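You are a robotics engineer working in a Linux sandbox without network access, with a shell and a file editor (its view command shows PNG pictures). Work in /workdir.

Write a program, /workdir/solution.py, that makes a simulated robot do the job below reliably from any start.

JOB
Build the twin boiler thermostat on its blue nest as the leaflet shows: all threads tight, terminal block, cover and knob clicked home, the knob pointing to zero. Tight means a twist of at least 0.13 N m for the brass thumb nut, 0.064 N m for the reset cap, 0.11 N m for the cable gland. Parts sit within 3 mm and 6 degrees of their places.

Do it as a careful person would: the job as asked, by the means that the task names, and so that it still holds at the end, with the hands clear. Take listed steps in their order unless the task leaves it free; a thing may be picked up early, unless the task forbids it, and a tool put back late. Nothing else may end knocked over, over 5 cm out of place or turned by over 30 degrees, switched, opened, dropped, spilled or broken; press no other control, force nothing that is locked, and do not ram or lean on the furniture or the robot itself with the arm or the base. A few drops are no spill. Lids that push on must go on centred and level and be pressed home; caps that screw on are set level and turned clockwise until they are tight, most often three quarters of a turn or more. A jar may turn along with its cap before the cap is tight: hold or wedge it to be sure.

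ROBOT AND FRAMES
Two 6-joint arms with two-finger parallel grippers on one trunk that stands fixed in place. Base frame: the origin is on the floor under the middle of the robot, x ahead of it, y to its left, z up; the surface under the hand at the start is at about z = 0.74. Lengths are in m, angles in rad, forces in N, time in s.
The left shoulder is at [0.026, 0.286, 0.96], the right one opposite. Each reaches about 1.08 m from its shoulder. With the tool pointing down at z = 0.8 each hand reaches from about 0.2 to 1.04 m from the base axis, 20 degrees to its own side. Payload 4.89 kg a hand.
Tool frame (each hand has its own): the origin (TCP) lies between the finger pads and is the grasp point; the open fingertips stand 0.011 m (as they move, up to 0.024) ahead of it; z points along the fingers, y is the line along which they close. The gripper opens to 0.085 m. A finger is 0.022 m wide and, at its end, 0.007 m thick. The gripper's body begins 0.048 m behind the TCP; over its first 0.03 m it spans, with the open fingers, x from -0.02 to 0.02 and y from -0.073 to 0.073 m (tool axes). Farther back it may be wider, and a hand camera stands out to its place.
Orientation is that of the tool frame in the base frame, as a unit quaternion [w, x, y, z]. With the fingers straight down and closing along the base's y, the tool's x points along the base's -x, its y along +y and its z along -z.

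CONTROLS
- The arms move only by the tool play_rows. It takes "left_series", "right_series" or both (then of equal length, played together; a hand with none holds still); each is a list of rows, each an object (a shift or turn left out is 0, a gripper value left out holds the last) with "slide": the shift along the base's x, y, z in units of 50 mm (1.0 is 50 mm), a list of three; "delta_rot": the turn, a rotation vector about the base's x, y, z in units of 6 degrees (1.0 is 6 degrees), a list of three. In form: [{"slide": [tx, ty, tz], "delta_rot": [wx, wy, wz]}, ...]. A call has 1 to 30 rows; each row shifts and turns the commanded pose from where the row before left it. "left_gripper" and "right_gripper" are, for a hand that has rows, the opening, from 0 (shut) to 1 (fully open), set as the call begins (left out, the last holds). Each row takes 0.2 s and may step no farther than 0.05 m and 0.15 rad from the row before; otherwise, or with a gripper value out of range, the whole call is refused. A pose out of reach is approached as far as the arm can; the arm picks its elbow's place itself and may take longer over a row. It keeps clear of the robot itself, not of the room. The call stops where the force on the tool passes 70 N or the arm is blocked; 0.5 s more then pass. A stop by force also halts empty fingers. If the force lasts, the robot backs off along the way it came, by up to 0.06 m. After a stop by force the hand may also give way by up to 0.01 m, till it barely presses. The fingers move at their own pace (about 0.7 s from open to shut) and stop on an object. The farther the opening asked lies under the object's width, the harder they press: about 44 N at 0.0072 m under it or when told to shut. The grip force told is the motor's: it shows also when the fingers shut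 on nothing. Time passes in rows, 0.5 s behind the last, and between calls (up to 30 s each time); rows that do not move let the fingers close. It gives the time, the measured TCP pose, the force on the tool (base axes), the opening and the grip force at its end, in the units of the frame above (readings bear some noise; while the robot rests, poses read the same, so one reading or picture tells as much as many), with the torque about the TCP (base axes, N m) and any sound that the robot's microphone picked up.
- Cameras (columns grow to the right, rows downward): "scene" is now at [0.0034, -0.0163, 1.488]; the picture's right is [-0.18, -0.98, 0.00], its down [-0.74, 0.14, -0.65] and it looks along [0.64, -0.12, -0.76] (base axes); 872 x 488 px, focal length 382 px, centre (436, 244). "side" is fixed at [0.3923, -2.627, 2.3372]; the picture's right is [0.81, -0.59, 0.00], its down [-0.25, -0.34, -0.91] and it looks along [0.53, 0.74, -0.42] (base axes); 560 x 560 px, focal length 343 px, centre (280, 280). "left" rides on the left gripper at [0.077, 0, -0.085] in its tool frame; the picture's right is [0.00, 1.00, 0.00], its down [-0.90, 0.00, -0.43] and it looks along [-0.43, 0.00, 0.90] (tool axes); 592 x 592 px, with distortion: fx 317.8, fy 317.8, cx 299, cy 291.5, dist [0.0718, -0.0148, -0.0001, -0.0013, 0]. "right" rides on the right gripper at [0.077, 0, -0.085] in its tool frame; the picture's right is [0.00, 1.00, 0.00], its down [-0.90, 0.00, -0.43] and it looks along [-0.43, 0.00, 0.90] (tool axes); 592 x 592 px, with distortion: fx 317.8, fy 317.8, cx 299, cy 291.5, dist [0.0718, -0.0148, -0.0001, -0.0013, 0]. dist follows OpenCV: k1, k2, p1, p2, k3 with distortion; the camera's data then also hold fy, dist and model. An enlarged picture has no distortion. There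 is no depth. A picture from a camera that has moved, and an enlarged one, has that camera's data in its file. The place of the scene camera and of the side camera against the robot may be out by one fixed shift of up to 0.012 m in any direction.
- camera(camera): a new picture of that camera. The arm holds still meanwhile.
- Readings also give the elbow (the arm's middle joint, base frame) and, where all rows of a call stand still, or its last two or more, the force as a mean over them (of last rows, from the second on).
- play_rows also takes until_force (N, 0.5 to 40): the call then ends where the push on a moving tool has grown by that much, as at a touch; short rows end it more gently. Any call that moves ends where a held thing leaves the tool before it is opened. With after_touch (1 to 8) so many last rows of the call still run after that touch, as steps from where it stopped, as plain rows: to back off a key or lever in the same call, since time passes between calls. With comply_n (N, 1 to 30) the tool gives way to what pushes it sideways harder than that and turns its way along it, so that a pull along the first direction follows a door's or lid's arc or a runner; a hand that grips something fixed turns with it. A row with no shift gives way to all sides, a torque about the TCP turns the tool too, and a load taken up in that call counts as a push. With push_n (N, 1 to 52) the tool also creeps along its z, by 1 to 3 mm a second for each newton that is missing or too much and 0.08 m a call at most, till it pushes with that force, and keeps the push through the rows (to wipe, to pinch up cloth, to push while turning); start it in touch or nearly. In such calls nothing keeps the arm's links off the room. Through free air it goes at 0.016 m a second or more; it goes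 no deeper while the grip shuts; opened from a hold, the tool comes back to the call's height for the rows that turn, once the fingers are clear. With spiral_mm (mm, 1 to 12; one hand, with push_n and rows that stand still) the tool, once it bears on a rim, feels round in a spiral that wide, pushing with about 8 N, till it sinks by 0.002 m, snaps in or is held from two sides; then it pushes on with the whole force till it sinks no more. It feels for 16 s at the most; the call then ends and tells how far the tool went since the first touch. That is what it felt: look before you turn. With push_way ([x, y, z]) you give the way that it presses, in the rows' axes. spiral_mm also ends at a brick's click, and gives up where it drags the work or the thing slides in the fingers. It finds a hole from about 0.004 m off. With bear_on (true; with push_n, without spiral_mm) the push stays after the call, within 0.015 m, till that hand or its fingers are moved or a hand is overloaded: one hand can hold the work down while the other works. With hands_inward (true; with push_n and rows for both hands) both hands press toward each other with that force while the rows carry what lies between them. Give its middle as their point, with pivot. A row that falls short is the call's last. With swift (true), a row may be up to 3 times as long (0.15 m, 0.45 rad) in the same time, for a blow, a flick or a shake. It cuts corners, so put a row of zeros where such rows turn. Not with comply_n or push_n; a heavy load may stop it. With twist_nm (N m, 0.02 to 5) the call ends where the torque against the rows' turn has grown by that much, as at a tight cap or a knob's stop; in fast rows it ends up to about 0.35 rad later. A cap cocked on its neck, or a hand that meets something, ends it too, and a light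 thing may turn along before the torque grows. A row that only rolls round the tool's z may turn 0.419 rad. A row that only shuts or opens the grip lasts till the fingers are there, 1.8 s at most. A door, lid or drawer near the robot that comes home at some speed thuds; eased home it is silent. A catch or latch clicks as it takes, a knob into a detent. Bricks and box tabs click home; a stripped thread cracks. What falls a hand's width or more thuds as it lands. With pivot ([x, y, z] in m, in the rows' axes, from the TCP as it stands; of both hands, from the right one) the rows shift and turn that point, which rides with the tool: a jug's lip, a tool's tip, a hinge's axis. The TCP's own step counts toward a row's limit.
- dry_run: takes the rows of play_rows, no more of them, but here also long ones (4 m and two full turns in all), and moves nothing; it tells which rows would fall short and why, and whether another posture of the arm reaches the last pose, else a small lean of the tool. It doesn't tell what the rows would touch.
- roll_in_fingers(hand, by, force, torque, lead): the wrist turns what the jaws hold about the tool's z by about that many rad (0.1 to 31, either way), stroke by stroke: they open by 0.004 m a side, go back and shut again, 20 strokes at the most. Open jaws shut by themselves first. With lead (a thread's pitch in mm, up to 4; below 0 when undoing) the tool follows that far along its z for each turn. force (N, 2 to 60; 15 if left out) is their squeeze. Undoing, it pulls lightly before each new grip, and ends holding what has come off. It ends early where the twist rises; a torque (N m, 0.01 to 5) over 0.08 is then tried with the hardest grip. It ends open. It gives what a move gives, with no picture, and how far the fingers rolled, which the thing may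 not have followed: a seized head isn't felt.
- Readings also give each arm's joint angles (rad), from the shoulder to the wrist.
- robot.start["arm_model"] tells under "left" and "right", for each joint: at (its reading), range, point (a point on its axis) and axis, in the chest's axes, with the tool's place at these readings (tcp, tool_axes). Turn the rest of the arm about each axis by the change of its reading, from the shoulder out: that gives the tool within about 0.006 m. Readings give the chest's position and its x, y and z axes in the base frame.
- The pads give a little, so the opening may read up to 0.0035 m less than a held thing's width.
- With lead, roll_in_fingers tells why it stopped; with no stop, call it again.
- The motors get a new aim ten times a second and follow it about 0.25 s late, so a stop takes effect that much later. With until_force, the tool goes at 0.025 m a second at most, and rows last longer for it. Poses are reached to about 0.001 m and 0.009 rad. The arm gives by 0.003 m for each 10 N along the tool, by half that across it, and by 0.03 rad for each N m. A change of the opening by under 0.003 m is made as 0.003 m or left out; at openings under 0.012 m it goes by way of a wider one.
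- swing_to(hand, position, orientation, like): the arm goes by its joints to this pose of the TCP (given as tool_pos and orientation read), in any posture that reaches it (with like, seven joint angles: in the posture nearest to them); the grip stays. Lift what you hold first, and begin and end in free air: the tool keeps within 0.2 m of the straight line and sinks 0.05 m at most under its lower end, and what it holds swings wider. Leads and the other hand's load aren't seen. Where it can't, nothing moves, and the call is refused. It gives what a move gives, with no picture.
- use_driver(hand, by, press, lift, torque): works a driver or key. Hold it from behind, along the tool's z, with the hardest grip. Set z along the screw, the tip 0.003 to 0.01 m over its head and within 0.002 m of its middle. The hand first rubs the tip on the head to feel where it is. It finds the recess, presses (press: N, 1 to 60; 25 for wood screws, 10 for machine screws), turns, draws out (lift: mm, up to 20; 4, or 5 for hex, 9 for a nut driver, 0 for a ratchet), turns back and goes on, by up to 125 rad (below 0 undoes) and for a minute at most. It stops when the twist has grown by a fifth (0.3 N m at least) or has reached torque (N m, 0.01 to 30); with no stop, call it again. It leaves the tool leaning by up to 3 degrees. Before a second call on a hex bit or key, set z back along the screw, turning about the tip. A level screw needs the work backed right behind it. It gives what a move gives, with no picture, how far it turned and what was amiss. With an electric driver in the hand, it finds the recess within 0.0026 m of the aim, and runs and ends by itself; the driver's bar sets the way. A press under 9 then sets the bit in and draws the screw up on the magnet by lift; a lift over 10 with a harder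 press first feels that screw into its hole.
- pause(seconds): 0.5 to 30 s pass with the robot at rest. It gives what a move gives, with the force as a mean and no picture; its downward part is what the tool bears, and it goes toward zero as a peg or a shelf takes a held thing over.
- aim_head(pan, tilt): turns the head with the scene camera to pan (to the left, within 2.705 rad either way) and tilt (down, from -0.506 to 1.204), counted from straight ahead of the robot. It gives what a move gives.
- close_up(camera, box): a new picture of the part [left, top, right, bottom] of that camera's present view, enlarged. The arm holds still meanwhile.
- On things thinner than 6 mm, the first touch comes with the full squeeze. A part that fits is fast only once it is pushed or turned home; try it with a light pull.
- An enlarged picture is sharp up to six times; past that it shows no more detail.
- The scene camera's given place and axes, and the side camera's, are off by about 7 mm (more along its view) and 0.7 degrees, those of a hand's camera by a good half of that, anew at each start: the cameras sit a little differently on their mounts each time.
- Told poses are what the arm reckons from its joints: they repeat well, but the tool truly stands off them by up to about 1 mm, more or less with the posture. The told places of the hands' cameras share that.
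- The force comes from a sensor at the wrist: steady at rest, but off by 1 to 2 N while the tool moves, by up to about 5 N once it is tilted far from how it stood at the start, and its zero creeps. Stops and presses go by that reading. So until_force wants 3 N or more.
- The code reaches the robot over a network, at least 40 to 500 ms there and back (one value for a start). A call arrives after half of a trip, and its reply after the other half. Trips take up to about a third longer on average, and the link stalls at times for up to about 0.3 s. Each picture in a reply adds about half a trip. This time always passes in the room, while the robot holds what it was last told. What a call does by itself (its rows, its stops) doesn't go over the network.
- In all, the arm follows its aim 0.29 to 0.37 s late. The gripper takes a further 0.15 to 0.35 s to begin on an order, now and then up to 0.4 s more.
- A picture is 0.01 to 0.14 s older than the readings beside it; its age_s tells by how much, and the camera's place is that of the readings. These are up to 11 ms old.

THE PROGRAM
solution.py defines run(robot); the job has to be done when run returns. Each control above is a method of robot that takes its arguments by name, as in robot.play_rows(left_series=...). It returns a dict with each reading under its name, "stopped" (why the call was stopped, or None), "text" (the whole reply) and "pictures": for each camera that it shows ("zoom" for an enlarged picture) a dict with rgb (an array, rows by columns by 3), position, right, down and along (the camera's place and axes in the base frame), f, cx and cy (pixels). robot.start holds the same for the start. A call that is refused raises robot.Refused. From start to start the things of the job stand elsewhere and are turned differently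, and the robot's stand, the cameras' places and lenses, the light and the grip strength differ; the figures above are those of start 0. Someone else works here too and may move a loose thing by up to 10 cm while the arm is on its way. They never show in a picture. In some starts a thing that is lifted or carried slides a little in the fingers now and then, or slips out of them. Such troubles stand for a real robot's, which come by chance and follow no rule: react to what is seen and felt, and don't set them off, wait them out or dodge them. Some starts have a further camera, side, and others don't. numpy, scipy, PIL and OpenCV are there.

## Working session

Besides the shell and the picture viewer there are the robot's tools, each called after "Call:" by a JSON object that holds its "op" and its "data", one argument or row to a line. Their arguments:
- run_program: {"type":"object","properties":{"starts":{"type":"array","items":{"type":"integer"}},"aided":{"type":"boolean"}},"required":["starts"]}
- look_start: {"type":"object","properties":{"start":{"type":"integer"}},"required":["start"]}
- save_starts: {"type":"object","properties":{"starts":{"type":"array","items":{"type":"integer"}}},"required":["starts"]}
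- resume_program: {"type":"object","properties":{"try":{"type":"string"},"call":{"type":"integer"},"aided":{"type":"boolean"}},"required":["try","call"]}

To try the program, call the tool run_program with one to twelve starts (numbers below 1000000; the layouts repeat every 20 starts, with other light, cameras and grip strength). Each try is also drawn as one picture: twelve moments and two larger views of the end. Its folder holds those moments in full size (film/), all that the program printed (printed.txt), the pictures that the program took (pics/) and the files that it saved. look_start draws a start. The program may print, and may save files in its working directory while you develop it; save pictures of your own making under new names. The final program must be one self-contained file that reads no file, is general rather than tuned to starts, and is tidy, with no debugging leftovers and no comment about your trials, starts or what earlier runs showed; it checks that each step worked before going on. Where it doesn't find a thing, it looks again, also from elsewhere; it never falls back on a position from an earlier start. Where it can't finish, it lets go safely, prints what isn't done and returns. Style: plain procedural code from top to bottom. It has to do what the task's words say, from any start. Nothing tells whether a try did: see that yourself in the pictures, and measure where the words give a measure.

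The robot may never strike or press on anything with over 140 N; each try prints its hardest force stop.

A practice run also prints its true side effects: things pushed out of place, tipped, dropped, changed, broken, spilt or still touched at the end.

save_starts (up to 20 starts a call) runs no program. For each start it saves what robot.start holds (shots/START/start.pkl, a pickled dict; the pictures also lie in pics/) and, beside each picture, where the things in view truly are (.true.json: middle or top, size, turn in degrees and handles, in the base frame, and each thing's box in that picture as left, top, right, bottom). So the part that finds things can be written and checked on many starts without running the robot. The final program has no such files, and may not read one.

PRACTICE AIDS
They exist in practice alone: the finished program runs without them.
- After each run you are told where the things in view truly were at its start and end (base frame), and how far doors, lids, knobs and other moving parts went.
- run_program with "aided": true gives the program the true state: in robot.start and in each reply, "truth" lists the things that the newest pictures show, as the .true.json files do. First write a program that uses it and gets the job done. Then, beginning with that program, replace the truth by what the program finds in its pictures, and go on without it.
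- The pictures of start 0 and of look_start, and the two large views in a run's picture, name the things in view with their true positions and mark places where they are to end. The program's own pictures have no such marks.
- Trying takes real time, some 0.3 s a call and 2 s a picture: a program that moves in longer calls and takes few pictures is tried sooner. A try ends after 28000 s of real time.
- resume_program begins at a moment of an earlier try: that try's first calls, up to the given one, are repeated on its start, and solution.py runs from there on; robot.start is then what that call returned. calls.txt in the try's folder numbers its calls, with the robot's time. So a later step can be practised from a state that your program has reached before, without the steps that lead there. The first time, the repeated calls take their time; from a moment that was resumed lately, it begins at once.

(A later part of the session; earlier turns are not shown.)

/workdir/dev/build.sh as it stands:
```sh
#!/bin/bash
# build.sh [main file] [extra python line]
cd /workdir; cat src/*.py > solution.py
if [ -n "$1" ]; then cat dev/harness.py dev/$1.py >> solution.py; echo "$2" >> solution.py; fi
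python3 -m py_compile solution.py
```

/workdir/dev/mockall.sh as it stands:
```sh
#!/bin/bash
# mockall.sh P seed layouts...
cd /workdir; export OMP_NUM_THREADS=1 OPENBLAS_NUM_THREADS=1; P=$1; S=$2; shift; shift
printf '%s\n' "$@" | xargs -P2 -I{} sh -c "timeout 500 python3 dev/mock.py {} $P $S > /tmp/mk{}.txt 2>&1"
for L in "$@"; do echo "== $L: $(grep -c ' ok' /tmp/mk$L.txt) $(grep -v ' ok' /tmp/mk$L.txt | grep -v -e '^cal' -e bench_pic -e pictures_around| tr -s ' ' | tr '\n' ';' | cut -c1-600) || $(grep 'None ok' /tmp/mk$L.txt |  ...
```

```bash
cd /workdir; cat src/10_geometry.py src/20_models.py
```

```text
import cv2
import numpy as np
from functools import lru_cache
from itertools import product
from scipy.spatial import ConvexHull, cKDTree
from scipy.spatial.transform import Rotation
from types import SimpleNamespace

# ---------------------------------------------------------------- rigid motions

MM = 0.001
UP = np.array([0.0, 0.0, 1.0])


def unit(v):
    v = np.asarray(v, float)
    return v / np.maximum(np.linalg.norm(v, axis=-1, keepdims=True), 1e-12)


def turn(rotvec):
    return cv2.Rodrigues(np.asarray(rotvec, float))[0]


def rotvec(rot):
    return Rotation.from_matrix(rot).as_rotvec()


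def frame(rot=None, pos=(0, 0, 0)):
    pose = np.eye(4)
    if rot is not None:
        pose[:3, :3] = rot
    pose[:3, 3] = pos
    return pose


def at(x=0.0, y=0.0, z=0.0, yaw=0.0):
    """A pose from millimetres and a turn about z."""
    return frame(turn([0, 0, yaw]), (x * MM, y * MM, z * MM))


def inverse(pose):
    return frame(pose[:3, :3].T, -pose[:3, :3].T @ pose[:3, 3])


def apply(pose, points):
    return np.asarray(points) @ pose[:3, :3].T + pose[:3, 3]


def shifted(pose, shift):
    return frame(pose[:3, :3], pose[:3, 3] + shift)


def twist(x):
    return frame(turn(x[3:6]), x[:3])


def angle(a, b):
    return float(np.arccos(np.clip(unit(a) @ unit(b), -1, 1)))


def aligning(a, b):
    """The least rotation that takes direction a to direction b."""
    axis = np.cross(a, b)
    if np.linalg.norm(axis) < 1e-9:
        axis = np.cross(a, [0.6, 0.8, 0.0]) if abs(unit(a)[2]) > 0.5 else np.cross(a, UP)
    return turn(unit(axis) * angle(a, b))


# ---------------------------------------------------------------- shapes
# A shape is a union of stacks; a stack is a pile of convex polygons (given in mm).


def stack(rings, colour, solid=True):
    return SimpleNamespace(rings=np.array(rings, float) * MM, colour=colour, solid=solid)


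def box(x0, x1, y0, y1, z0, z1, colour, bevel=0.0):
    def ring(z, inset):
        a, b, c, d = x0 + inset, x1 - inset, y0 + inset, y1 - inset
        if not bevel:
            return [(a, c, z), (b, c, z), (b, d, z), (a, d, z)]
        e = bevel - 0.6 * inset
        return [(a, c + e, z), (a + e, c, z), (b - e, c, z), (b, c + e, z),
                (b, d - e, z), (b - e, d, z), (a + e, d, z), (a, d - e, z)]
    levels = [(z0, bevel), (z0 + bevel, 0), (z1 - bevel, 0), (z1, bevel)] if bevel else [(z0, 0), (z1, 0)]
    return stack([ring(*level) for level in levels], colour)


def lathe(x, y, profile, colour, sides=None, solid=True):
    """A turned body from (radius, height) pairs; with sides, a prism with its corners at that radius."""
    n = sides or (12 if max(r for r, _ in profile) < 4.9 else 24)
    grow = 1.0 if sides else 1.0 + (np.pi / n) ** 2 / 4
    steps = np.arange(n) * 2 * np.pi / n
    return stack([[(x + grow * r * np.cos(a), y + grow * r * np.sin(a), z) for a in steps] for r, z in profile],
                 colour, solid)


def rod(x, y, radius, z0, z1, colour, sides=None):
    return lathe(x, y, [(radius, z0), (radius, z1)], colour, sides)


def bore(x, y, radius, z0, z1):
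    return lathe(x, y, [(radius, z0), (radius, z1)], None, solid=False)


def stack_normals(rings):
    following = np.roll(rings, -1, axis=1)
    return unit(np.cross(following[1:] - rings[:-1], rings[1:] - following[:-1]))


def stack_edges(part):
    """Ends of each edge and the normals of the two faces that meet in it."""
    rings, sides = part.rings, stack_normals(part.rings) * (1 if part.solid else -1)
    cap = np.tile(UP, (1, rings.shape[1], 1))
    faces = np.concatenate([-cap, sides, cap])
    edges = np.stack([rings, np.roll(rings, -1, axis=1), faces[:-1], faces[1:]], axis=2).reshape(-1, 4, 3)
    if not part.solid:
        return edges
    ribs = np.stack([rings[:-1], rings[1:], np.roll(sides, 1, axis=1), sides], axis=2).reshape(-1, 4, 3)
    return np.concatenate([edges, ribs])


def stack_slabs(part):
    """The stack's convex layers as (bounding planes, corners, colour)."""
    slabs = []
    for low, high, normals in zip(part.rings, part.rings[1:], stack_normals(part.rings)):
        if high[0, 2] - low[0, 2] > 0.05 * MM:
            planes = np.tile([0.0, 0.0, 1.0, -high[0, 2]], (26, 1))
            planes[1] = [0.0, 0.0, -1.0, low[0, 2]]
            planes[2:2 + len(low)] = np.column_stack([normals, -np.sum(normals * low, axis=1)])
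            slabs.append((planes, np.concatenate([low, high]), part.colour))
    return slabs


def stack_skin(part, step, rng):
    """Points strewn evenly over the stack's surface, with their normals."""
    rings = np.concatenate([np.broadcast_to(part.rings[:1].mean(axis=1), part.rings[:1].shape), part.rings,
                            np.broadcast_to(part.rings[-1:].mean(axis=1), part.rings[:1].shape)])
    following = np.roll(rings, -1, axis=1)
    corners = np.concatenate([np.stack([rings[:-1], following[:-1], following[1:]], axis=2),
                              np.stack([rings[:-1], following[1:], rings[1:]], axis=2)]).reshape(-1, 3, 3)
    normals = np.cross(corners[:, 1] - corners[:, 0], corners[:, 2] - corners[:, 0])
    area = np.cumsum(np.linalg.norm(normals, axis=1) / 2)
    count = int(area[-1] / step ** 2) + 1
    chosen = np.searchsorted(area, (np.arange(count) + 0.5) * area[-1] / count)
    return np.einsum('nk,nkj->nj', rng.dirichlet([1, 1, 1], count), corners[chosen]), unit(normals[chosen])


def shape(step, *parts, crease=0.6):
    """Edge samples, surface samples and convex layers of a model, sampled every step millimetres.
    An edge counts as sharp where the cosine between its faces' normals is under crease."""
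    step *= MM
    edges = np.concatenate([stack_edges(part) for part in parts])
    length = np.linalg.norm(edges[:, 1] - edges[:, 0], axis=1)
    count = np.ceil(length / step + 1e-6).astype(int)
    index = np.repeat(np.arange(len(edges)), count)
    share = np.concatenate([(np.arange(n) + 0.5) / n for n in count])[:, None]
    planes, slabs, paints = zip(*[slab for part in parts if part.solid for slab in stack_slabs(part)])
    corners = np.concatenate(slabs)
    model = SimpleNamespace(
        pieces=parts, step=step, low=corners.min(axis=0), high=corners.max(axis=0),
        points=edges[index, 0] * (1 - share) + edges[index, 1] * share,
        tangents=unit(edges[index, 1] - edges[index, 0]), faces=edges[index, 2:], weights=(length / count / step)[index],
        sharp=np.sum(edges[index, 2] * edges[index, 3], axis=1) < crease,
        planes=np.array(planes), slabs=slabs, paints=paints, corners=corners, templates={},
        centres=np.array([c.mean(axis=0) for c in slabs]),
        radii=np.array([np.linalg.norm(c - c.mean(axis=0), axis=1).max() for c in slabs]))
    model.middle = (model.low + model.high) / 2
    model.radius = np.linalg.norm(corners - model.middle, axis=1).max()
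    rng = np.random.default_rng(0)
    skins = [(*stack_skin(part, step, rng), part.colour) for part in parts if part.solid]
    skin, normals = np.concatenate([s[0] for s in skins]), np.concatenate([s[1] for s in skins])
    colours = np.concatenate([[s[2]] * len(s[0]) for s in skins])
    keep = clearance(model, skin + 0.2 * MM * normals, MM) > 0
    for part in parts:
        if not part.solid:
            low, high = part.rings[0].mean(axis=0), part.rings[-1].mean(axis=0)
            wide = np.linalg.norm(part.rings[0, 0] - low)
            keep &= (np.linalg.norm(skin[:, :2] - low[:2], axis=1) > wide) | (skin[:, 2] < low[2] - 0.1 * MM) \
                | (skin[:, 2] > high[2] + 0.1 * MM)
    model.skin, model.normals, model.colours = skin[keep], normals[keep], colours[keep]
    model.cloud = np.concatenate([model.skin, model.points[model.sharp]])
    return model


def resting_sides(model):
    """The directions, in a model's frame, that can point up when it lies on a flat top."""
    planes, middle = ConvexHull(model.corners).equations, model.skin.mean(axis=0)
    feet = middle - (planes[:, :3] @ middle + planes[:, 3])[:, None] * planes[:, :3]
    return -planes[(feet @ planes[:, :3].T + planes[:, 3]).max(axis=1) < 0.02 * MM, :3]


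def squared_distances(a, b):
    return np.sum(a * a, axis=1)[:, None] - 2 * a @ b.T + np.sum(b * b, axis=1)


def clearance(model, points, limit):
    """Distance of each point from the model, negative inside, at most limit."""
    result = np.full(len(points), limit, float)
    near = np.flatnonzero(np.all((points > model.low - limit) & (points < model.high + limit), axis=1))
    for some in np.array_split(near, len(near) // 2000 + 1):
        i, s = np.nonzero(squared_distances(points[some], model.centres) < (model.radii + limit) ** 2)
        planes = model.planes[s]
        depth = np.einsum('nkj,nj->nk', planes[..., :3], points[some[i]]) + planes[..., 3]
        np.minimum.at(result, some[i], depth.max(axis=1))
    return result


def hidden(model, points, eye, shrink=0.3 * MM):
    """Which points the model hides from the eye; all in the model's frame."""
    way = points - eye
    far = np.linalg.norm(way, axis=1)
    way /= far[:, None]
    centres = model.centres - eye
    along = way @ centres.T
    i, s = np.nonzero((np.sum(centres ** 2, axis=1) - along ** 2 < model.radii ** 2)
                      & (along - model.radii < far[:, None]))
    outside = (model.planes[..., :3] @ eye + model.planes[..., 3] + shrink)[s]
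    slope = np.einsum('nkj,nj->nk', model.planes[s, :, :3], way[i]) + 1e-12
    crossing = -outside / slope
    enter = np.where(slope < 0, crossing, 0).max(axis=1)
    leave = np.where(slope > 0, crossing, far[i, None]).min(axis=1)
    result = np.zeros(len(points), bool)
    result[i[enter < np.minimum(leave, far[i])]] = True
    return result


# ---------------------------------------------------------------- fixtures and parts, in millimetres


def peg(x, y, radius, z0, z1, colour):
    return lathe(x, y, [(radius, z0), (radius, z1 - radius), (radius / 2, z1)], colour)


def bolts(z, *places):
    return [part for x, y in places for part in (rod(x, y, 5, z, z + 0.8, 'steel'), rod(x, y, 3.9, z + 0.8, z + 3.6, 'steel'))]


def stud(x, y, z, radius, colour):
    """A round bar that reaches from -x to x."""
    steps = np.linspace(0.3, np.pi - 0.3, 6)
    return stack([[(-x, y - half, level), (x, y - half, level), (x, y + half, level), (-x, y + half, level)]
                  for half, level in zip(radius * np.sin(steps), z - radius * np.cos(steps))], colour)


def wedge(depth, height):
    return stack([[(-212, y, z), (212, y, z), (212, depth - y, z), (-212, depth - y, z)]
                  for y, z in ((0, 0), (0.53 * height, height))], 'paper')


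def rest_block(inner, outer):
    return shape(2, box(-inner, inner, -7, 7, 0, 2.5, 'cream'), *bolts(2.5, (8 - inner, 0), (inner - 8, 0)),
                 *[box(a, b, -18, 18, 0, 10, 'cream', 0.8) for a, b in ((-outer, -inner), (inner, outer))])


NEST = shape(2.5, box(-108.1, 108.1, -38.5, 38.5, 0, 8.2, 'blue', 0.8), box(-85.9, -62.1, -25.8, 25.8, 7, 72, 'blue', 0.8),
             box(38.1, 81.8, -25.8, 25.8, 7, 72, 'blue', 0.8), peg(-76, 17, 2.45, 72, 81, 'steel'),
             peg(50, -18, 2.45, 72, 81, 'steel'), *bolts(8, (-100, -28), (-100, 28), (100, -28), (100, 28)))
RACK = shape(2.5, box(-70, 70, -20.1, 20.1, 60.3, 72, 'cream'), bore(-35, 0, 4.8, 60.3, 72), bore(35, 0, 4.8, 60.3, 72),
             box(-70, -62, -20.1, 20.1, 0, 60.3, 'cream'), box(62, 70, -20.1, 20.1, 0, 60.3, 'cream'),
             box(-84, -70, -9, 9, 0, 2.6, 'steel'), box(70, 84, -9, 9, 0, 2.6, 'steel'), *bolts(2.6, (-78, 0), (78, 0)))
PIN_CUPS = shape(2, box(-18.2, 18.2, -50.2, 50.2, 0, 2.5, 'cream'), *[rod(0, y, 8.85, 2.5, 25, 'cream') for y in (-25, 25)],
                 *[bore(0, y, 2.85, 10, 25) for y in (-25, 25)], *bolts(2.5, (0, -43), (0, 43)))
GLAND_RING = shape(1.5, box(-13.2, 13.2, -26.2, 26.2, 0, 2.3, 'cream'), rod(0, 0, 10.8, 2.3, 10.7, 'cream'),
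                   bore(0, 0, 6.1, 2.3, 10.7), *bolts(2.3, (0, -19), (0, 19)))
SPRING_PEGS = shape(2, box(-50.2, 50.2, -14.2, 14.2, 0, 2.8, 'cream'), *[peg(x, 0, 1.8, 2.8, 9.5, 'steel') for x in (-25, 25)],
                    *bolts(2.8, (-42, 0), (42, 0)))
LEAFLET = shape(6, wedge(280, 262))
LEAFLET_FOOT = shape(4, wedge(40, 25), box(-240, 240, -25, 30, -1, 0, 'bench'))
LEAFLET_ROOM = shape(12, box(-230, 290, 200, 300, 0, 130, 'paper'), box(-230, 290, 250, 400, 0, 300, 'paper'))
BACK_PANEL = shape(12, box(-640, 640, 487, 500, 0, 700, 'cream'))
BENCH_FRONT = -0.21
WHOLE_BENCH = np.array([-0.64, BENCH_FRONT]), np.array([0.64, 0.485])
FIXTURES = {'nest': (NEST, at()), 'rack': (RACK, at(-235, 80)), 'pin cups': (PIN_CUPS, at(-385, -50)),
            'gland ring': (GLAND_RING, at(325, -125)), 'spring pegs': (SPRING_PEGS, at(215, -30)),
            'bridge rest': (rest_block(36, 44), at(10, -125)), 'chassis rest': (rest_block(56, 64), at(-235, -125))}

SWITCHES, POSTS = (-36, 12), (-72, 48)
CHASSIS = shape(
    2, box(-88, 88, -29, 29, 0, 4, 'steel'), bore(-76, 17, 2.7, 0, 4), bore(50, -18, 2.7, 0, 4),
    *[part for x in SWITCHES for part in (rod(x, 0, 9.4, 4, 7, 'steel'), bore(x, 0, 6.2, 6.8, 7))],
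    *[rod(x + dx, y, 3.1, 4, 19.5, 'steel') for x in SWITCHES for dx in (-16, 16) for y in (-18, 18)],
    *[peg(x + dx, 18, 1.9, 19.5, 33.8, 'steel') for x in SWITCHES for dx in (-16, 16)],
    *[part for x in POSTS for part in (rod(x, 0, 3.85, 4, 54.2, 'steel'), peg(x, 0, 2.5, 54.2, 66, 'brass'))],
    *[box(x - 0.8, x + 0.8, -15, 15, 4, 5, 'steel') for x in (61.4, 80.6)],
    *[box(x - 5, x + 5, y - 1.2, y + 1.2, 4, 8.5, 'steel') for x in (-64, 64) for y in (-24.8, 24.8)],
    *[box(x - 1.2, x + 1.2, -8, 8, 4, 8.5, 'steel') for x in (-83.8, 83.8)])
SENSOR = shape(1.5, lathe(0, 0, [(1.5, -0.2), (3.25, 2.1), (3.25, 38.8), (1.15, 42.7), (1.15, 58.6)], 'copper'),
               lathe(0, 0, [(2.4, 58.6), (4, 61.1), (4, 65.5)], 'brass'), lathe(0, 0, [(17, 65.5), (18, 66.5), (18, 72.6), (17, 73.6)], 'steel'),
               lathe(0, 0, [(13.5, 73.6), (12, 73.9)], 'steel'), rod(0, 0, 3.8, 73.9, 75.7, 'steel'), crease=0.75)
DECK = shape(1.5, box(-22, 22, -24, 24, 0, 10, 'cream'), bore(0, 0, 2.9, 0, 10),
             *[part for s in (-1, 1) for part in (bore(16 * s, 18, 2.3, 0, 10), rod(16 * s, 0, 3.5, 10, 18.2, 'cream'),
                                                  box(11 * s - 3, 11 * s + 3, -22, -11, 10, 10.8, 'brass'),
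                                                  rod(11 * s, -16.5, 2.5, 10.8, 11.4, 'dark'))],
             peg(-16, 0, 1.93, 18.2, 26, 'steel'), peg(16, 0, 1.93, 18.2, 31, 'green'))
PIN = shape(0.8, lathe(0, 0, [(1.2, 0), (2.45, 1.9), (2.45, 13.1)], 'red'), rod(0, 0, 5.8, 13.1, 20.8, 'red'))
BLADE = shape(1, box(-22, 22, -8.5, 8.5, 0, 1.3, 'copper'), box(-22, 22, -8.5, -7.1, 1.3, 8.2, 'copper'),
              box(-22, 22, 7.1, 8.5, 1.3, 8.2, 'copper'), rod(0, 0, 2.7, 1.3, 2.6, 'steel'),
              bore(-16, 0, 2.8, 0, 1.3), bore(16, 0, 2.8, 0, 1.3))
SPRING = shape(0.8, rod(0, 0, 4.8, 0, 13.3, 'green'), bore(0, 0, 3.65, 0, 13.3))
TERMINAL = shape(1.2, box(-8, 8, -20, 20, 0, 15.7, 'blue', 1),
                 *[part for y in (-15, -5, 5, 15) for part in (rod(0, y, 3.35, 15.7, 16.1, 'dark'), stud(8.2, y, 7, 2.6, 'brass'))])
BRIDGE = shape(1.5, box(-70, 70, -15.6, 15.6, 0, 2.2, 'steel'), bore(-60, 0, 2.95, 0, 2.2), bore(60, 0, 2.95, 0, 2.2),
               box(-40, 40, -15.6, -13.6, 2.2, 8.3, 'steel'), box(-40, 40, 13.6, 15.6, 2.2, 8.3, 'steel'),
               rod(-24, 0, 5.85, 2.2, 7.8, 'brass', 6), peg(-24, 0, 2.9, 7.8, 37, 'brass'),
               rod(24, 0, 5.85, 2.2, 7.8, 'steel', 6), peg(24, 0, 2.85, 7.8, 30, 'red'))
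NUT = shape(1, rod(0, 0, 6.6, 0, 1.8, 'brass'), lathe(0, 0, [(9.6, 1.8), (9.9, 2.4), (9.9, 9.6), (9.5, 10.5)], 'brass'),
            bore(0, 0, 2.87, 0, 10.5))
COVER = shape(2.5, box(-88, 88, -29, 29, 69, 71.2, 'grey'), *[box(-87.5, 87.5, y - 1, y + 1, 0, 69, 'grey') for y in (-28, 28)],
              *[box(x - 1, x + 1, -28.5, 28.5, 0, 69, 'grey') for x in (-87, 87)],
              rod(-36, 0, 15, 71.2, 73.6, 'grey'), bore(-36, 0, 4.3, 69, 73.6), rod(12, 0, 6.4, 71.2, 77, 'grey'),
              bore(12, 0, 4, 69, 77), rod(65, 0, 10.8, 71.2, 73.3, 'grey'), bore(65, 0, 5.9, 69, 73.3))
GLAND = shape(1, lathe(0, 0, [(4.4, 0), (5.4, 1.5), (5.4, 6)], 'white'), rod(0, 0, 12.6, 6, 11, 'white', 6),
              rod(0, 0, 8.9, 11, 14, 'white'), lathe(0, 0, [(11.4, 14), (11.4, 24.3), (8.5, 29.1)], 'white'),
              bore(0, 0, 4.4, 24.3, 29.1))
GLAND.corners = GLAND.corners[np.linalg.norm(GLAND.corners[:, :2], axis=1) < 12 * MM]  # It rests on its round body.
CAP = shape(1, rod(0, 0, 10.4, 0, 15.4, 'red'), bore(0, 0, 6.9, 0, 2))
BEZEL = shape(1.2, rod(0, 0, 22, 0, 7.2, 'steel'), bore(0, 0, 15.5, 0, 7.2))
KNOB = shape(1.2, rod(0, 0, 14.15, 0, 20.9, 'dark'), box(1.9, 15, -1.3, 1.3, 20.7, 21.4, 'white'),
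             box(13.5, 15, -1.3, 1.3, 1, 20.7, 'white'), bore(0, 0, 4.3, 0, 2))
```

```bash
cd /workdir; cat src/25_kinds.py src/55_bench.py
```

```text
# ---------------------------------------------------------------- what is known about each kind of part


def tilted(degrees):
    """The direction, in a round part's frame, that points up when it leans by so much."""
    return np.sin(np.radians(degrees)), 0, np.cos(np.radians(degrees))


def pinch(width, x0, x1, z0, z1, aims=(0,), place=np.eye(4), makeshift=False):
    """Two faces that the pads can press on, across the y of place; aims are places along its x.
    A makeshift one only serves to get a part out of an awkward place."""
    x, z = np.meshgrid(np.linspace(x0, x1, int((x1 - x0) / 2) + 1), np.linspace(z0, z1, int(z1 - z0) + 2))
    return SimpleNamespace(width=width, patch=np.column_stack([x.ravel(), 0 * x.ravel(), z.ravel()]), aims=aims, place=place,
                           makeshift=makeshift)


def flatwise(z0, z1, x0, x1, y0, y1, aims=(0,)):
    """A makeshift pinch on a part's top and bottom faces."""
    return pinch(z1 - z0, x0, x1, y0, y1, aims, frame(turn([-np.pi / 2, 0, 0]), (0, 0, (z0 + z1) / 2 * MM)), True)


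def kind_of(name, model, turns, mark, pinches, rests=((0, 0, 1),), lean=0.0, flips=(), stands=((0, 0, 1),), holders=(), body=None):
    """turns: in how many ways it is the same about its z.
    mark: colour, size and places of what gives it away in a picture. body: the same, for when that is hidden.
    rests, lean: how it is likely to lie. flips: turns that look much alike. stands, holders: where it can be put down."""
    marks = [(colour, size * MM, np.array(points) * MM) for colour, size, *points in filter(None, (mark, body))]
    return SimpleNamespace(name=name, model=model, round=turns == ROUND, marks=marks,
                           turns=np.array([at(yaw=2 * np.pi * i / turns) for i in range(turns)]), pinches=pinches, grasps=None,
                           rests=unit(rests), lean=lean, flips=np.radians([(0, 0, 0), *flips]), stands=unit(stands), holders=holders,
                           sides=resting_sides(model))


ROUND, END_FOR_END = 24, [(0, 0, 180)]
ACROSS, UPRIGHT_OR_SIDE = at(yaw=np.pi / 2), [(0, 0, 1), (1, 0, 0)]
OVER_THE_RIM = [frame(turn([side * np.pi / 2, 0, 0]), (0, 0, 35.6 * MM)) for side in (-1, 1)]
KINDS = {kind.name: kind for kind in (
    kind_of('terminal', TERMINAL, 2, ('blue', 14, (0, 0, 8)),
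            [pinch(40, -7, 7, 1, 14.6), pinch(16, -19, 19, 1, 14.6, (0, -14, 14), ACROSS), flatwise(0, 16.2, -4, 4, -18, 18)],
            stands=UPRIGHT_OR_SIDE),
    kind_of('cap', CAP, ROUND, ('red', 16, (0, 0, 8)), [pinch(20.8, 0, 0, 0, 15), flatwise(0, 15.4, -7, 7, -7, 7)], stands=UPRIGHT_OR_SIDE),
    kind_of('blade', BLADE, 2, ('copper', 14, (0, 0, 3)),
            [pinch(17, -22, 22, 0, 8.2, (0, -12, 12)), pinch(44, -8, 8, 0, 8.2, place=ACROSS), flatwise(0, 8.2, -22, 22, -8.5, 8.5)],
            stands=[(0, 0, 1), (0, 1, 0)]),
    kind_of('pin', PIN, ROUND, ('red', 9, (0, 0, 16)),
            [pinch(11.6, 0, 0, 13.1, 20.8), pinch(4.9, 0, 0, 2, 12, makeshift=True), flatwise(0, 20.8, 0, 0, -0.5, 0.5)],
            stands=[tilted(74), tilted(90)], holders=[('pin cups', at(0, y, 11.9)) for y in (-25, 25)]),
    kind_of('spring', SPRING, ROUND, ('green', 8, (0, 0, 7)), [pinch(9.6, 0, 0, 0, 13.3), flatwise(0, 13.3, -3.4, 3.4, -3.4, 3.4)],
            holders=[('spring pegs', at(x, 0, 2.8)) for x in (-25, 25)]),
    kind_of('nut', NUT, ROUND, ('brass', 14, (0, 0, 5)), [pinch(19.7, 0, 0, 1.5, 10.2), flatwise(0, 10.5, -6.5, 6.5, -6.5, 6.5)],
            stands=UPRIGHT_OR_SIDE),
    kind_of('chassis', CHASSIS, 1, ('brass', 5, (48, 0, 60)),
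            [pinch(42.2, -20, -4, 4, 19.5, [-12]), pinch(58, -80, 80, 0, 4, (0, -45, 45), makeshift=True),
             *[pinch(7.7, 0, 0, 25, 54, place=at(x) @ ACROSS, makeshift=True) for x in POSTS],
             *[pinch(22.2, 0, 0, 4, 19.5, place=at(-12, y) @ ACROSS, makeshift=True) for y in (-18, 18)]],
            lean=0.3, flips=END_FOR_END, body=('steel', 30, (-50, 0, 2), (0, 0, 2), (50, 0, 2))),
    kind_of('bridge', BRIDGE, 1, ('red', 6, (24, 0, 19)),
            [pinch(31.2, -40, 40, 0, 8.3, (0, -15, 15, -30, 30)), pinch(31.2, -70, 70, 0, 2.2, (-55, 55, -70, 70), makeshift=True),
             pinch(5.8, 0, 0, 10, 34, place=at(-24) @ ACROSS, makeshift=True), pinch(53.7, 0, 0, 10, 27, place=ACROSS, makeshift=True),
             flatwise(0, 8.3, -40, 40, -15.6, 15.6), flatwise(0, 2.2, -70, 70, -15.6, 15.6, (-58, 58))],
            lean=0.6, flips=END_FOR_END, body=('steel', 20, (-40, 0, 1), (0, 0, 1), (40, 0, 1))),
    kind_of('cover', COVER, 1, ('grey', 45, (-40, 0, 36), (0, 0, 36), (40, 0, 36)),
            [pinch(58, -88, 88, 0, 71, (0, -30, 30, -55, 55)), *[pinch(71.2, -88, 88, 16, 29, (0, -30, 30), place) for place in OVER_THE_RIM]],
            rests=[(0, 1, 0), (0, -1, 0), (0, 0, 1)], flips=[(0, 0, 180), (180, 0, 0), (0, 180, 0)],
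            stands=[(0, 0, 1), (1, 0, 0), (-1, 0, 0), (0, 1, 0), (0, -1, 0)]),
    kind_of('deck', DECK, 1, ('cream', 25, (0, 0, 7)),
            [pinch(48, -22, 22, 0, 10, (0, -10, 10)), pinch(44, -24, 24, 0, 10, (0, -10, 10), ACROSS), flatwise(0, 10, -22, 22, -24, 24)],
            lean=0.4, flips=END_FOR_END, stands=[(0, 0, 1), (0, 1, 0), (0, -1, 0)]),
    kind_of('sensor', SENSOR, ROUND, ('copper', 5, (0, 0, 10), (0, 0, 21), (0, 0, 32)),
            [pinch(36, 0, 0, 66.5, 72.6), pinch(6.5, 0, 0, 18, 39, makeshift=True)],
            rests=[tilted(77)], lean=1.5, stands=[tilted(76.5)], holders=[('rack', at(x, 0, 6.5)) for x in (-35, 35)],
            body=('steel', 25, (0, 0, 70))),
    kind_of('gland', GLAND, ROUND, ('white', 18, (0, 0, 17)), [pinch(22.8, 0, 0, 14, 24.3), flatwise(0, 29.1, -3, 3, -3, 3)],
            rests=[tilted(91)], lean=0.7, flips=[(0, 0, 20), (0, 0, 40)], stands=[tilted(91), (0, 0, 1)],
            holders=[('gland ring', at(0, 0, 4.7))]),
    kind_of('knob', KNOB, 1, ('dark', 22, (0, 0, 10)),
            [*[pinch(28.3, 0, 0, 0, 20.5, place=at(yaw=yaw)) for yaw in (0, -0.6, 0.6)], flatwise(0, 21.2, -10, 10, -10, 10),
             *[pinch(29, 0, 0, 0, 20.5, place=at(yaw=yaw), makeshift=True) for yaw in (-1.2, 1.2)]],
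            stands=[(0, 0, 1), (1, 0, 0), (-1, 0, 0)]),
    kind_of('bezel', BEZEL, ROUND, (None, 10, (0, 0, 4)), [pinch(44, 0, 0, 0, 7.2), flatwise(0, 7.2, -15, 15, -15, 15)],
            body=('steel', 12, (0, 19, 4), (19, 0, 4), (-19, 0, 4))))}
REVERSIBLE, LAID_ON = ('spring', 'bezel'), ('deck', 'pin', 'blade', 'spring', 'bridge', 'bezel')

# Turns (degrees) that leave a part's outline as it is, so that only its details tell them apart.
ALIKE = {'terminal': [(0, roll, 0) for roll in (90, 180, 270)], 'blade': [(180, 0, 0)], 'nut': [(180, 0, 0)], 'cap': [(180, 0, 0)],
         'knob': [way for yaw in range(0, 360, 5) for way in ((0, 0, yaw), turn(UP * np.radians(yaw / 2)) @ (180, 0, 0))]}

# The leaflet's steps: the kind of part and its seat in the frame of the chassis, which lies on the nest's towers.
ON_NEST = at(0, 0, 72)
STEPS = [('chassis', at()),
         *[('sensor', at(x, 0, -58.5)) for x in SWITCHES],
         *[('deck', at(x, 0, 19.5)) for x in SWITCHES],
         *[('pin', at(x, 0, 17.3)) for x in SWITCHES],
         *[('blade', at(x, 0, 38)) for x in SWITCHES],
         *[('spring', at(x + 16, 0, 39.5)) for x in SWITCHES],
         ('terminal', at(71, 0, 4)),
         ('bridge', at(-12, 0, 54.2)),
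         *[('nut', at(x, 0, 57.8)) for x in POSTS],
         ('cover', at(0, 0, 4)),
         ('gland', at(65, 0, 71.3)),
         ('cap', at(12, 0, 75.2)),
         ('bezel', at(-36, 0, 75.2)),
         ('knob', at(-36, 0, 77.6, np.pi))]

# Threads: turns, pitch (mm) and the twist that counts as tight (N m). Clicks: how high (mm) the part stands before it is pressed.
THREADS = {'nut': (6, 0.8, 0.13), 'gland': (3, 1.2, 0.11), 'cap': (3, 1.0, 0.064)}
CLICKS = {'terminal': 2.6, 'cover': 0.6, 'knob': 2.8}


# ---------------------------------------------------------------- the bench and the cameras' true places


def find_nest(view):
    """The nest's pose from one picture, or None."""
    x, y = np.meshgrid(np.arange(0.2, 1.2, 0.004), np.arange(-0.9, 0.9, 0.004))
    places, blue = np.stack([x, y, np.full_like(x, cell.table + 0.02)], axis=-1), colour_maps(view)[COLOURS.index('blue')] / np.float32(100)
    uv, fits = pixels(view, apply(inverse(eye_pose(view)), places)), [(0.28, None)]
    density = lookup(blue, np.clip(uv / 2, -1, 1000)) * inside(view, uv)
    density = cv2.GaussianBlur(density, (0, 0), 8) - cv2.GaussianBlur(density, (0, 0), 24)
    for _ in range(4):
        seed = places.reshape(-1, 3)[density.argmax()] - 0.02 * UP
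        density[np.linalg.norm(places - seed, axis=-1) < 0.15] = -1
        poses = [frame(turn(UP * yaw), seed) for yaw in np.radians(np.arange(-170, -10, 4))]
        pose, _ = fit_pose(NEST, best_shift(NEST, poses, [view], 0.05, 0.005), [view], 8 * MM, [0.01, 0.01, 0.0001, 0.001, 0.001, 0.05])
        free, score = fit_pose(NEST, pose, [view], 3 * MM, [0.01] * 3 + [0.02] * 3)
        uv = sampled_skin(view, NEST, free, [])[0]
        fits.append((score * lookup(blue, uv[None] / 2).mean() if len(uv) else 0, pose))
    return max(fits, key=lambda fit: fit[0])[1]


def set_nest(pose):
    cell.nest = pose
    cell.fixtures = {name: (model, pose @ place) for name, (model, place) in FIXTURES.items()}
    cell.walls = [(LEAFLET_ROOM, pose), (BACK_PANEL, pose)]


def fixture_edges(view, nest, reach, loosely):
    """The edges that a picture shows of the fixtures; loosely: after fitting them to this picture alone."""
    shown = [(model, place) for model, place in FIXTURES.values() if share_in_view(view, model, nest @ place) > 0.3]
    if loosely and shown:
        things = [(model, nest @ place) for model, place in shown]
        pivot = frame(pos=np.mean([pose[:3, 3] for _, pose in things], axis=0))
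        motion, score = fit_group(things, pivot, [view], reach, [0.01] * 3 + [0.02] * 3)
        nest, reach, shown = motion @ nest, 0.7 * MM, shown * int(score > 0.35)
    matches = [(match_edges(view, model, nest @ place, reach), place) for model, place in shown]
    return [SimpleNamespace(**vars(match), place=place) for match, place in matches if match]


def calibrate(hand, views):
    """Find where the hand's camera sits on its mount, from its pictures of the fixtures, and put their places right.
    Gives the nest's pose, the errors of the wrist's joints, and how well the pictures bear that out."""
    spread = np.array([0.006] * 3 + [0.008] * 3 + [0.02, 0.02, 0.0005, 0.0005, 0.0005, 0.03] + [0.003] * 2)

    def locate(x, match):
        return inverse(bent(hand, match.view.tool, x[12:]) @ CAMERA_MOUNT @ twist(x[:6])) @ cell.nest @ twist(x[6:12]) @ match.place

    x, MOUNT_ERROR[hand] = np.zeros(14), np.eye(4)
    for reach in (None, 6, 3, 1.4, 0.7):
        matches, loosely = [], reach is None or reach > 2
        for view in views:
            if reach:
                matches += fixture_edges(view, cell.nest @ twist(x[6:12]), reach * MM, loosely)
            elif share_in_view(view, NEST, cell.nest) > 0.6:
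                matches += fixture_edges(view, best_shift(NEST, [cell.nest], [view], 0.03, 0.003), 6 * MM, True)
        if not matches:
            return cell.nest, x[12:], 0.0
        for width in (20, 8, 3, 1.5) if loosely else (reach / 2.2,):
            x = solve(matches, locate, x, spread, width * MM)
        MOUNT_ERROR[hand] = twist(x[:6])
        for view in views:
            view.told = bent(hand, view.tool, x[12:]) @ CAMERA_MOUNT
    return cell.nest @ twist(x[6:12]), x[12:], edge_score(matches, lambda match: locate(x, match))


def balance(hand, views):
    """Note how the holders' cream looks to this camera."""
    samples = []
    for view in views:
        for model, pose in cell.fixtures.values():
            uv, colours = sampled_skin(view, model, pose, [])
            columns, rows = np.round(uv[colours == 'cream']).astype(int).T
            samples.append(view.rgb[rows, columns].astype(float))
        view.cache.pop('colours', None)
    samples = np.concatenate(samples)
    clear = samples[(samples.max(axis=1) < 250) & (samples.min(axis=1) > 90)]
    if len(clear) > 50:
        CREAM[hand] = np.median(clear / clear[:, 1:2], axis=0) * np.median(samples[:, 1])


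def find_leaflet(views):
    """The pose of the leaflet's stand."""
    pose = cell.nest @ at(0, 245)
    for x, y, yaw in ((20, 8, 2.5), (4, 2, 0.5)):
        poses = [pose @ at(i * x, j * y, 0, np.radians(k * yaw)) for i in range(-10, 11) for j in range(-8, 9) for k in range(-8, 9)]
        pose = ranked(LEAFLET_FOOT, poses, views, y * MM, stride=2)[0]
    return ranked(LEAFLET, [pose @ at(x) for x in range(-48, 49, 3)], views, 5 * MM)[0]
```

```bash
cd /workdir; export OMP_NUM_THREADS=1 OPENBLAS_NUM_THREADS=1; timeout 560 dev/mockall.sh 0.02 1 7 14 2>&1 | cut -c1-900; dev/build.sh none 'H.chaos={s:.2 for s in (107,108,109,110)}; H.limit=3200'; rm -rf keep/src029; cp -r src keep/src029; df -h /workdir | tail -1
```

```text
== 7: 25  move_away sensor ; dump /tmp/noplan7_51.pkl; check; press_on terminal ;The thermostat is built.;rss 170; || cover cover  [619 t932 r81] knob right -> nest ok
== 14: 28  dump /tmp/noplan14_294.pkl; look_for blade ; set_aside bridge ; check;[691 t1037 r96] bezel right -> nest TAKE FAILED; look_for bezel ;The thermostat is built.;rss 172; || sensor pin cover cover  [727 t1090 r99] knob right -> nest ok
/dev/vda        252G   16G   66G  20% /
```

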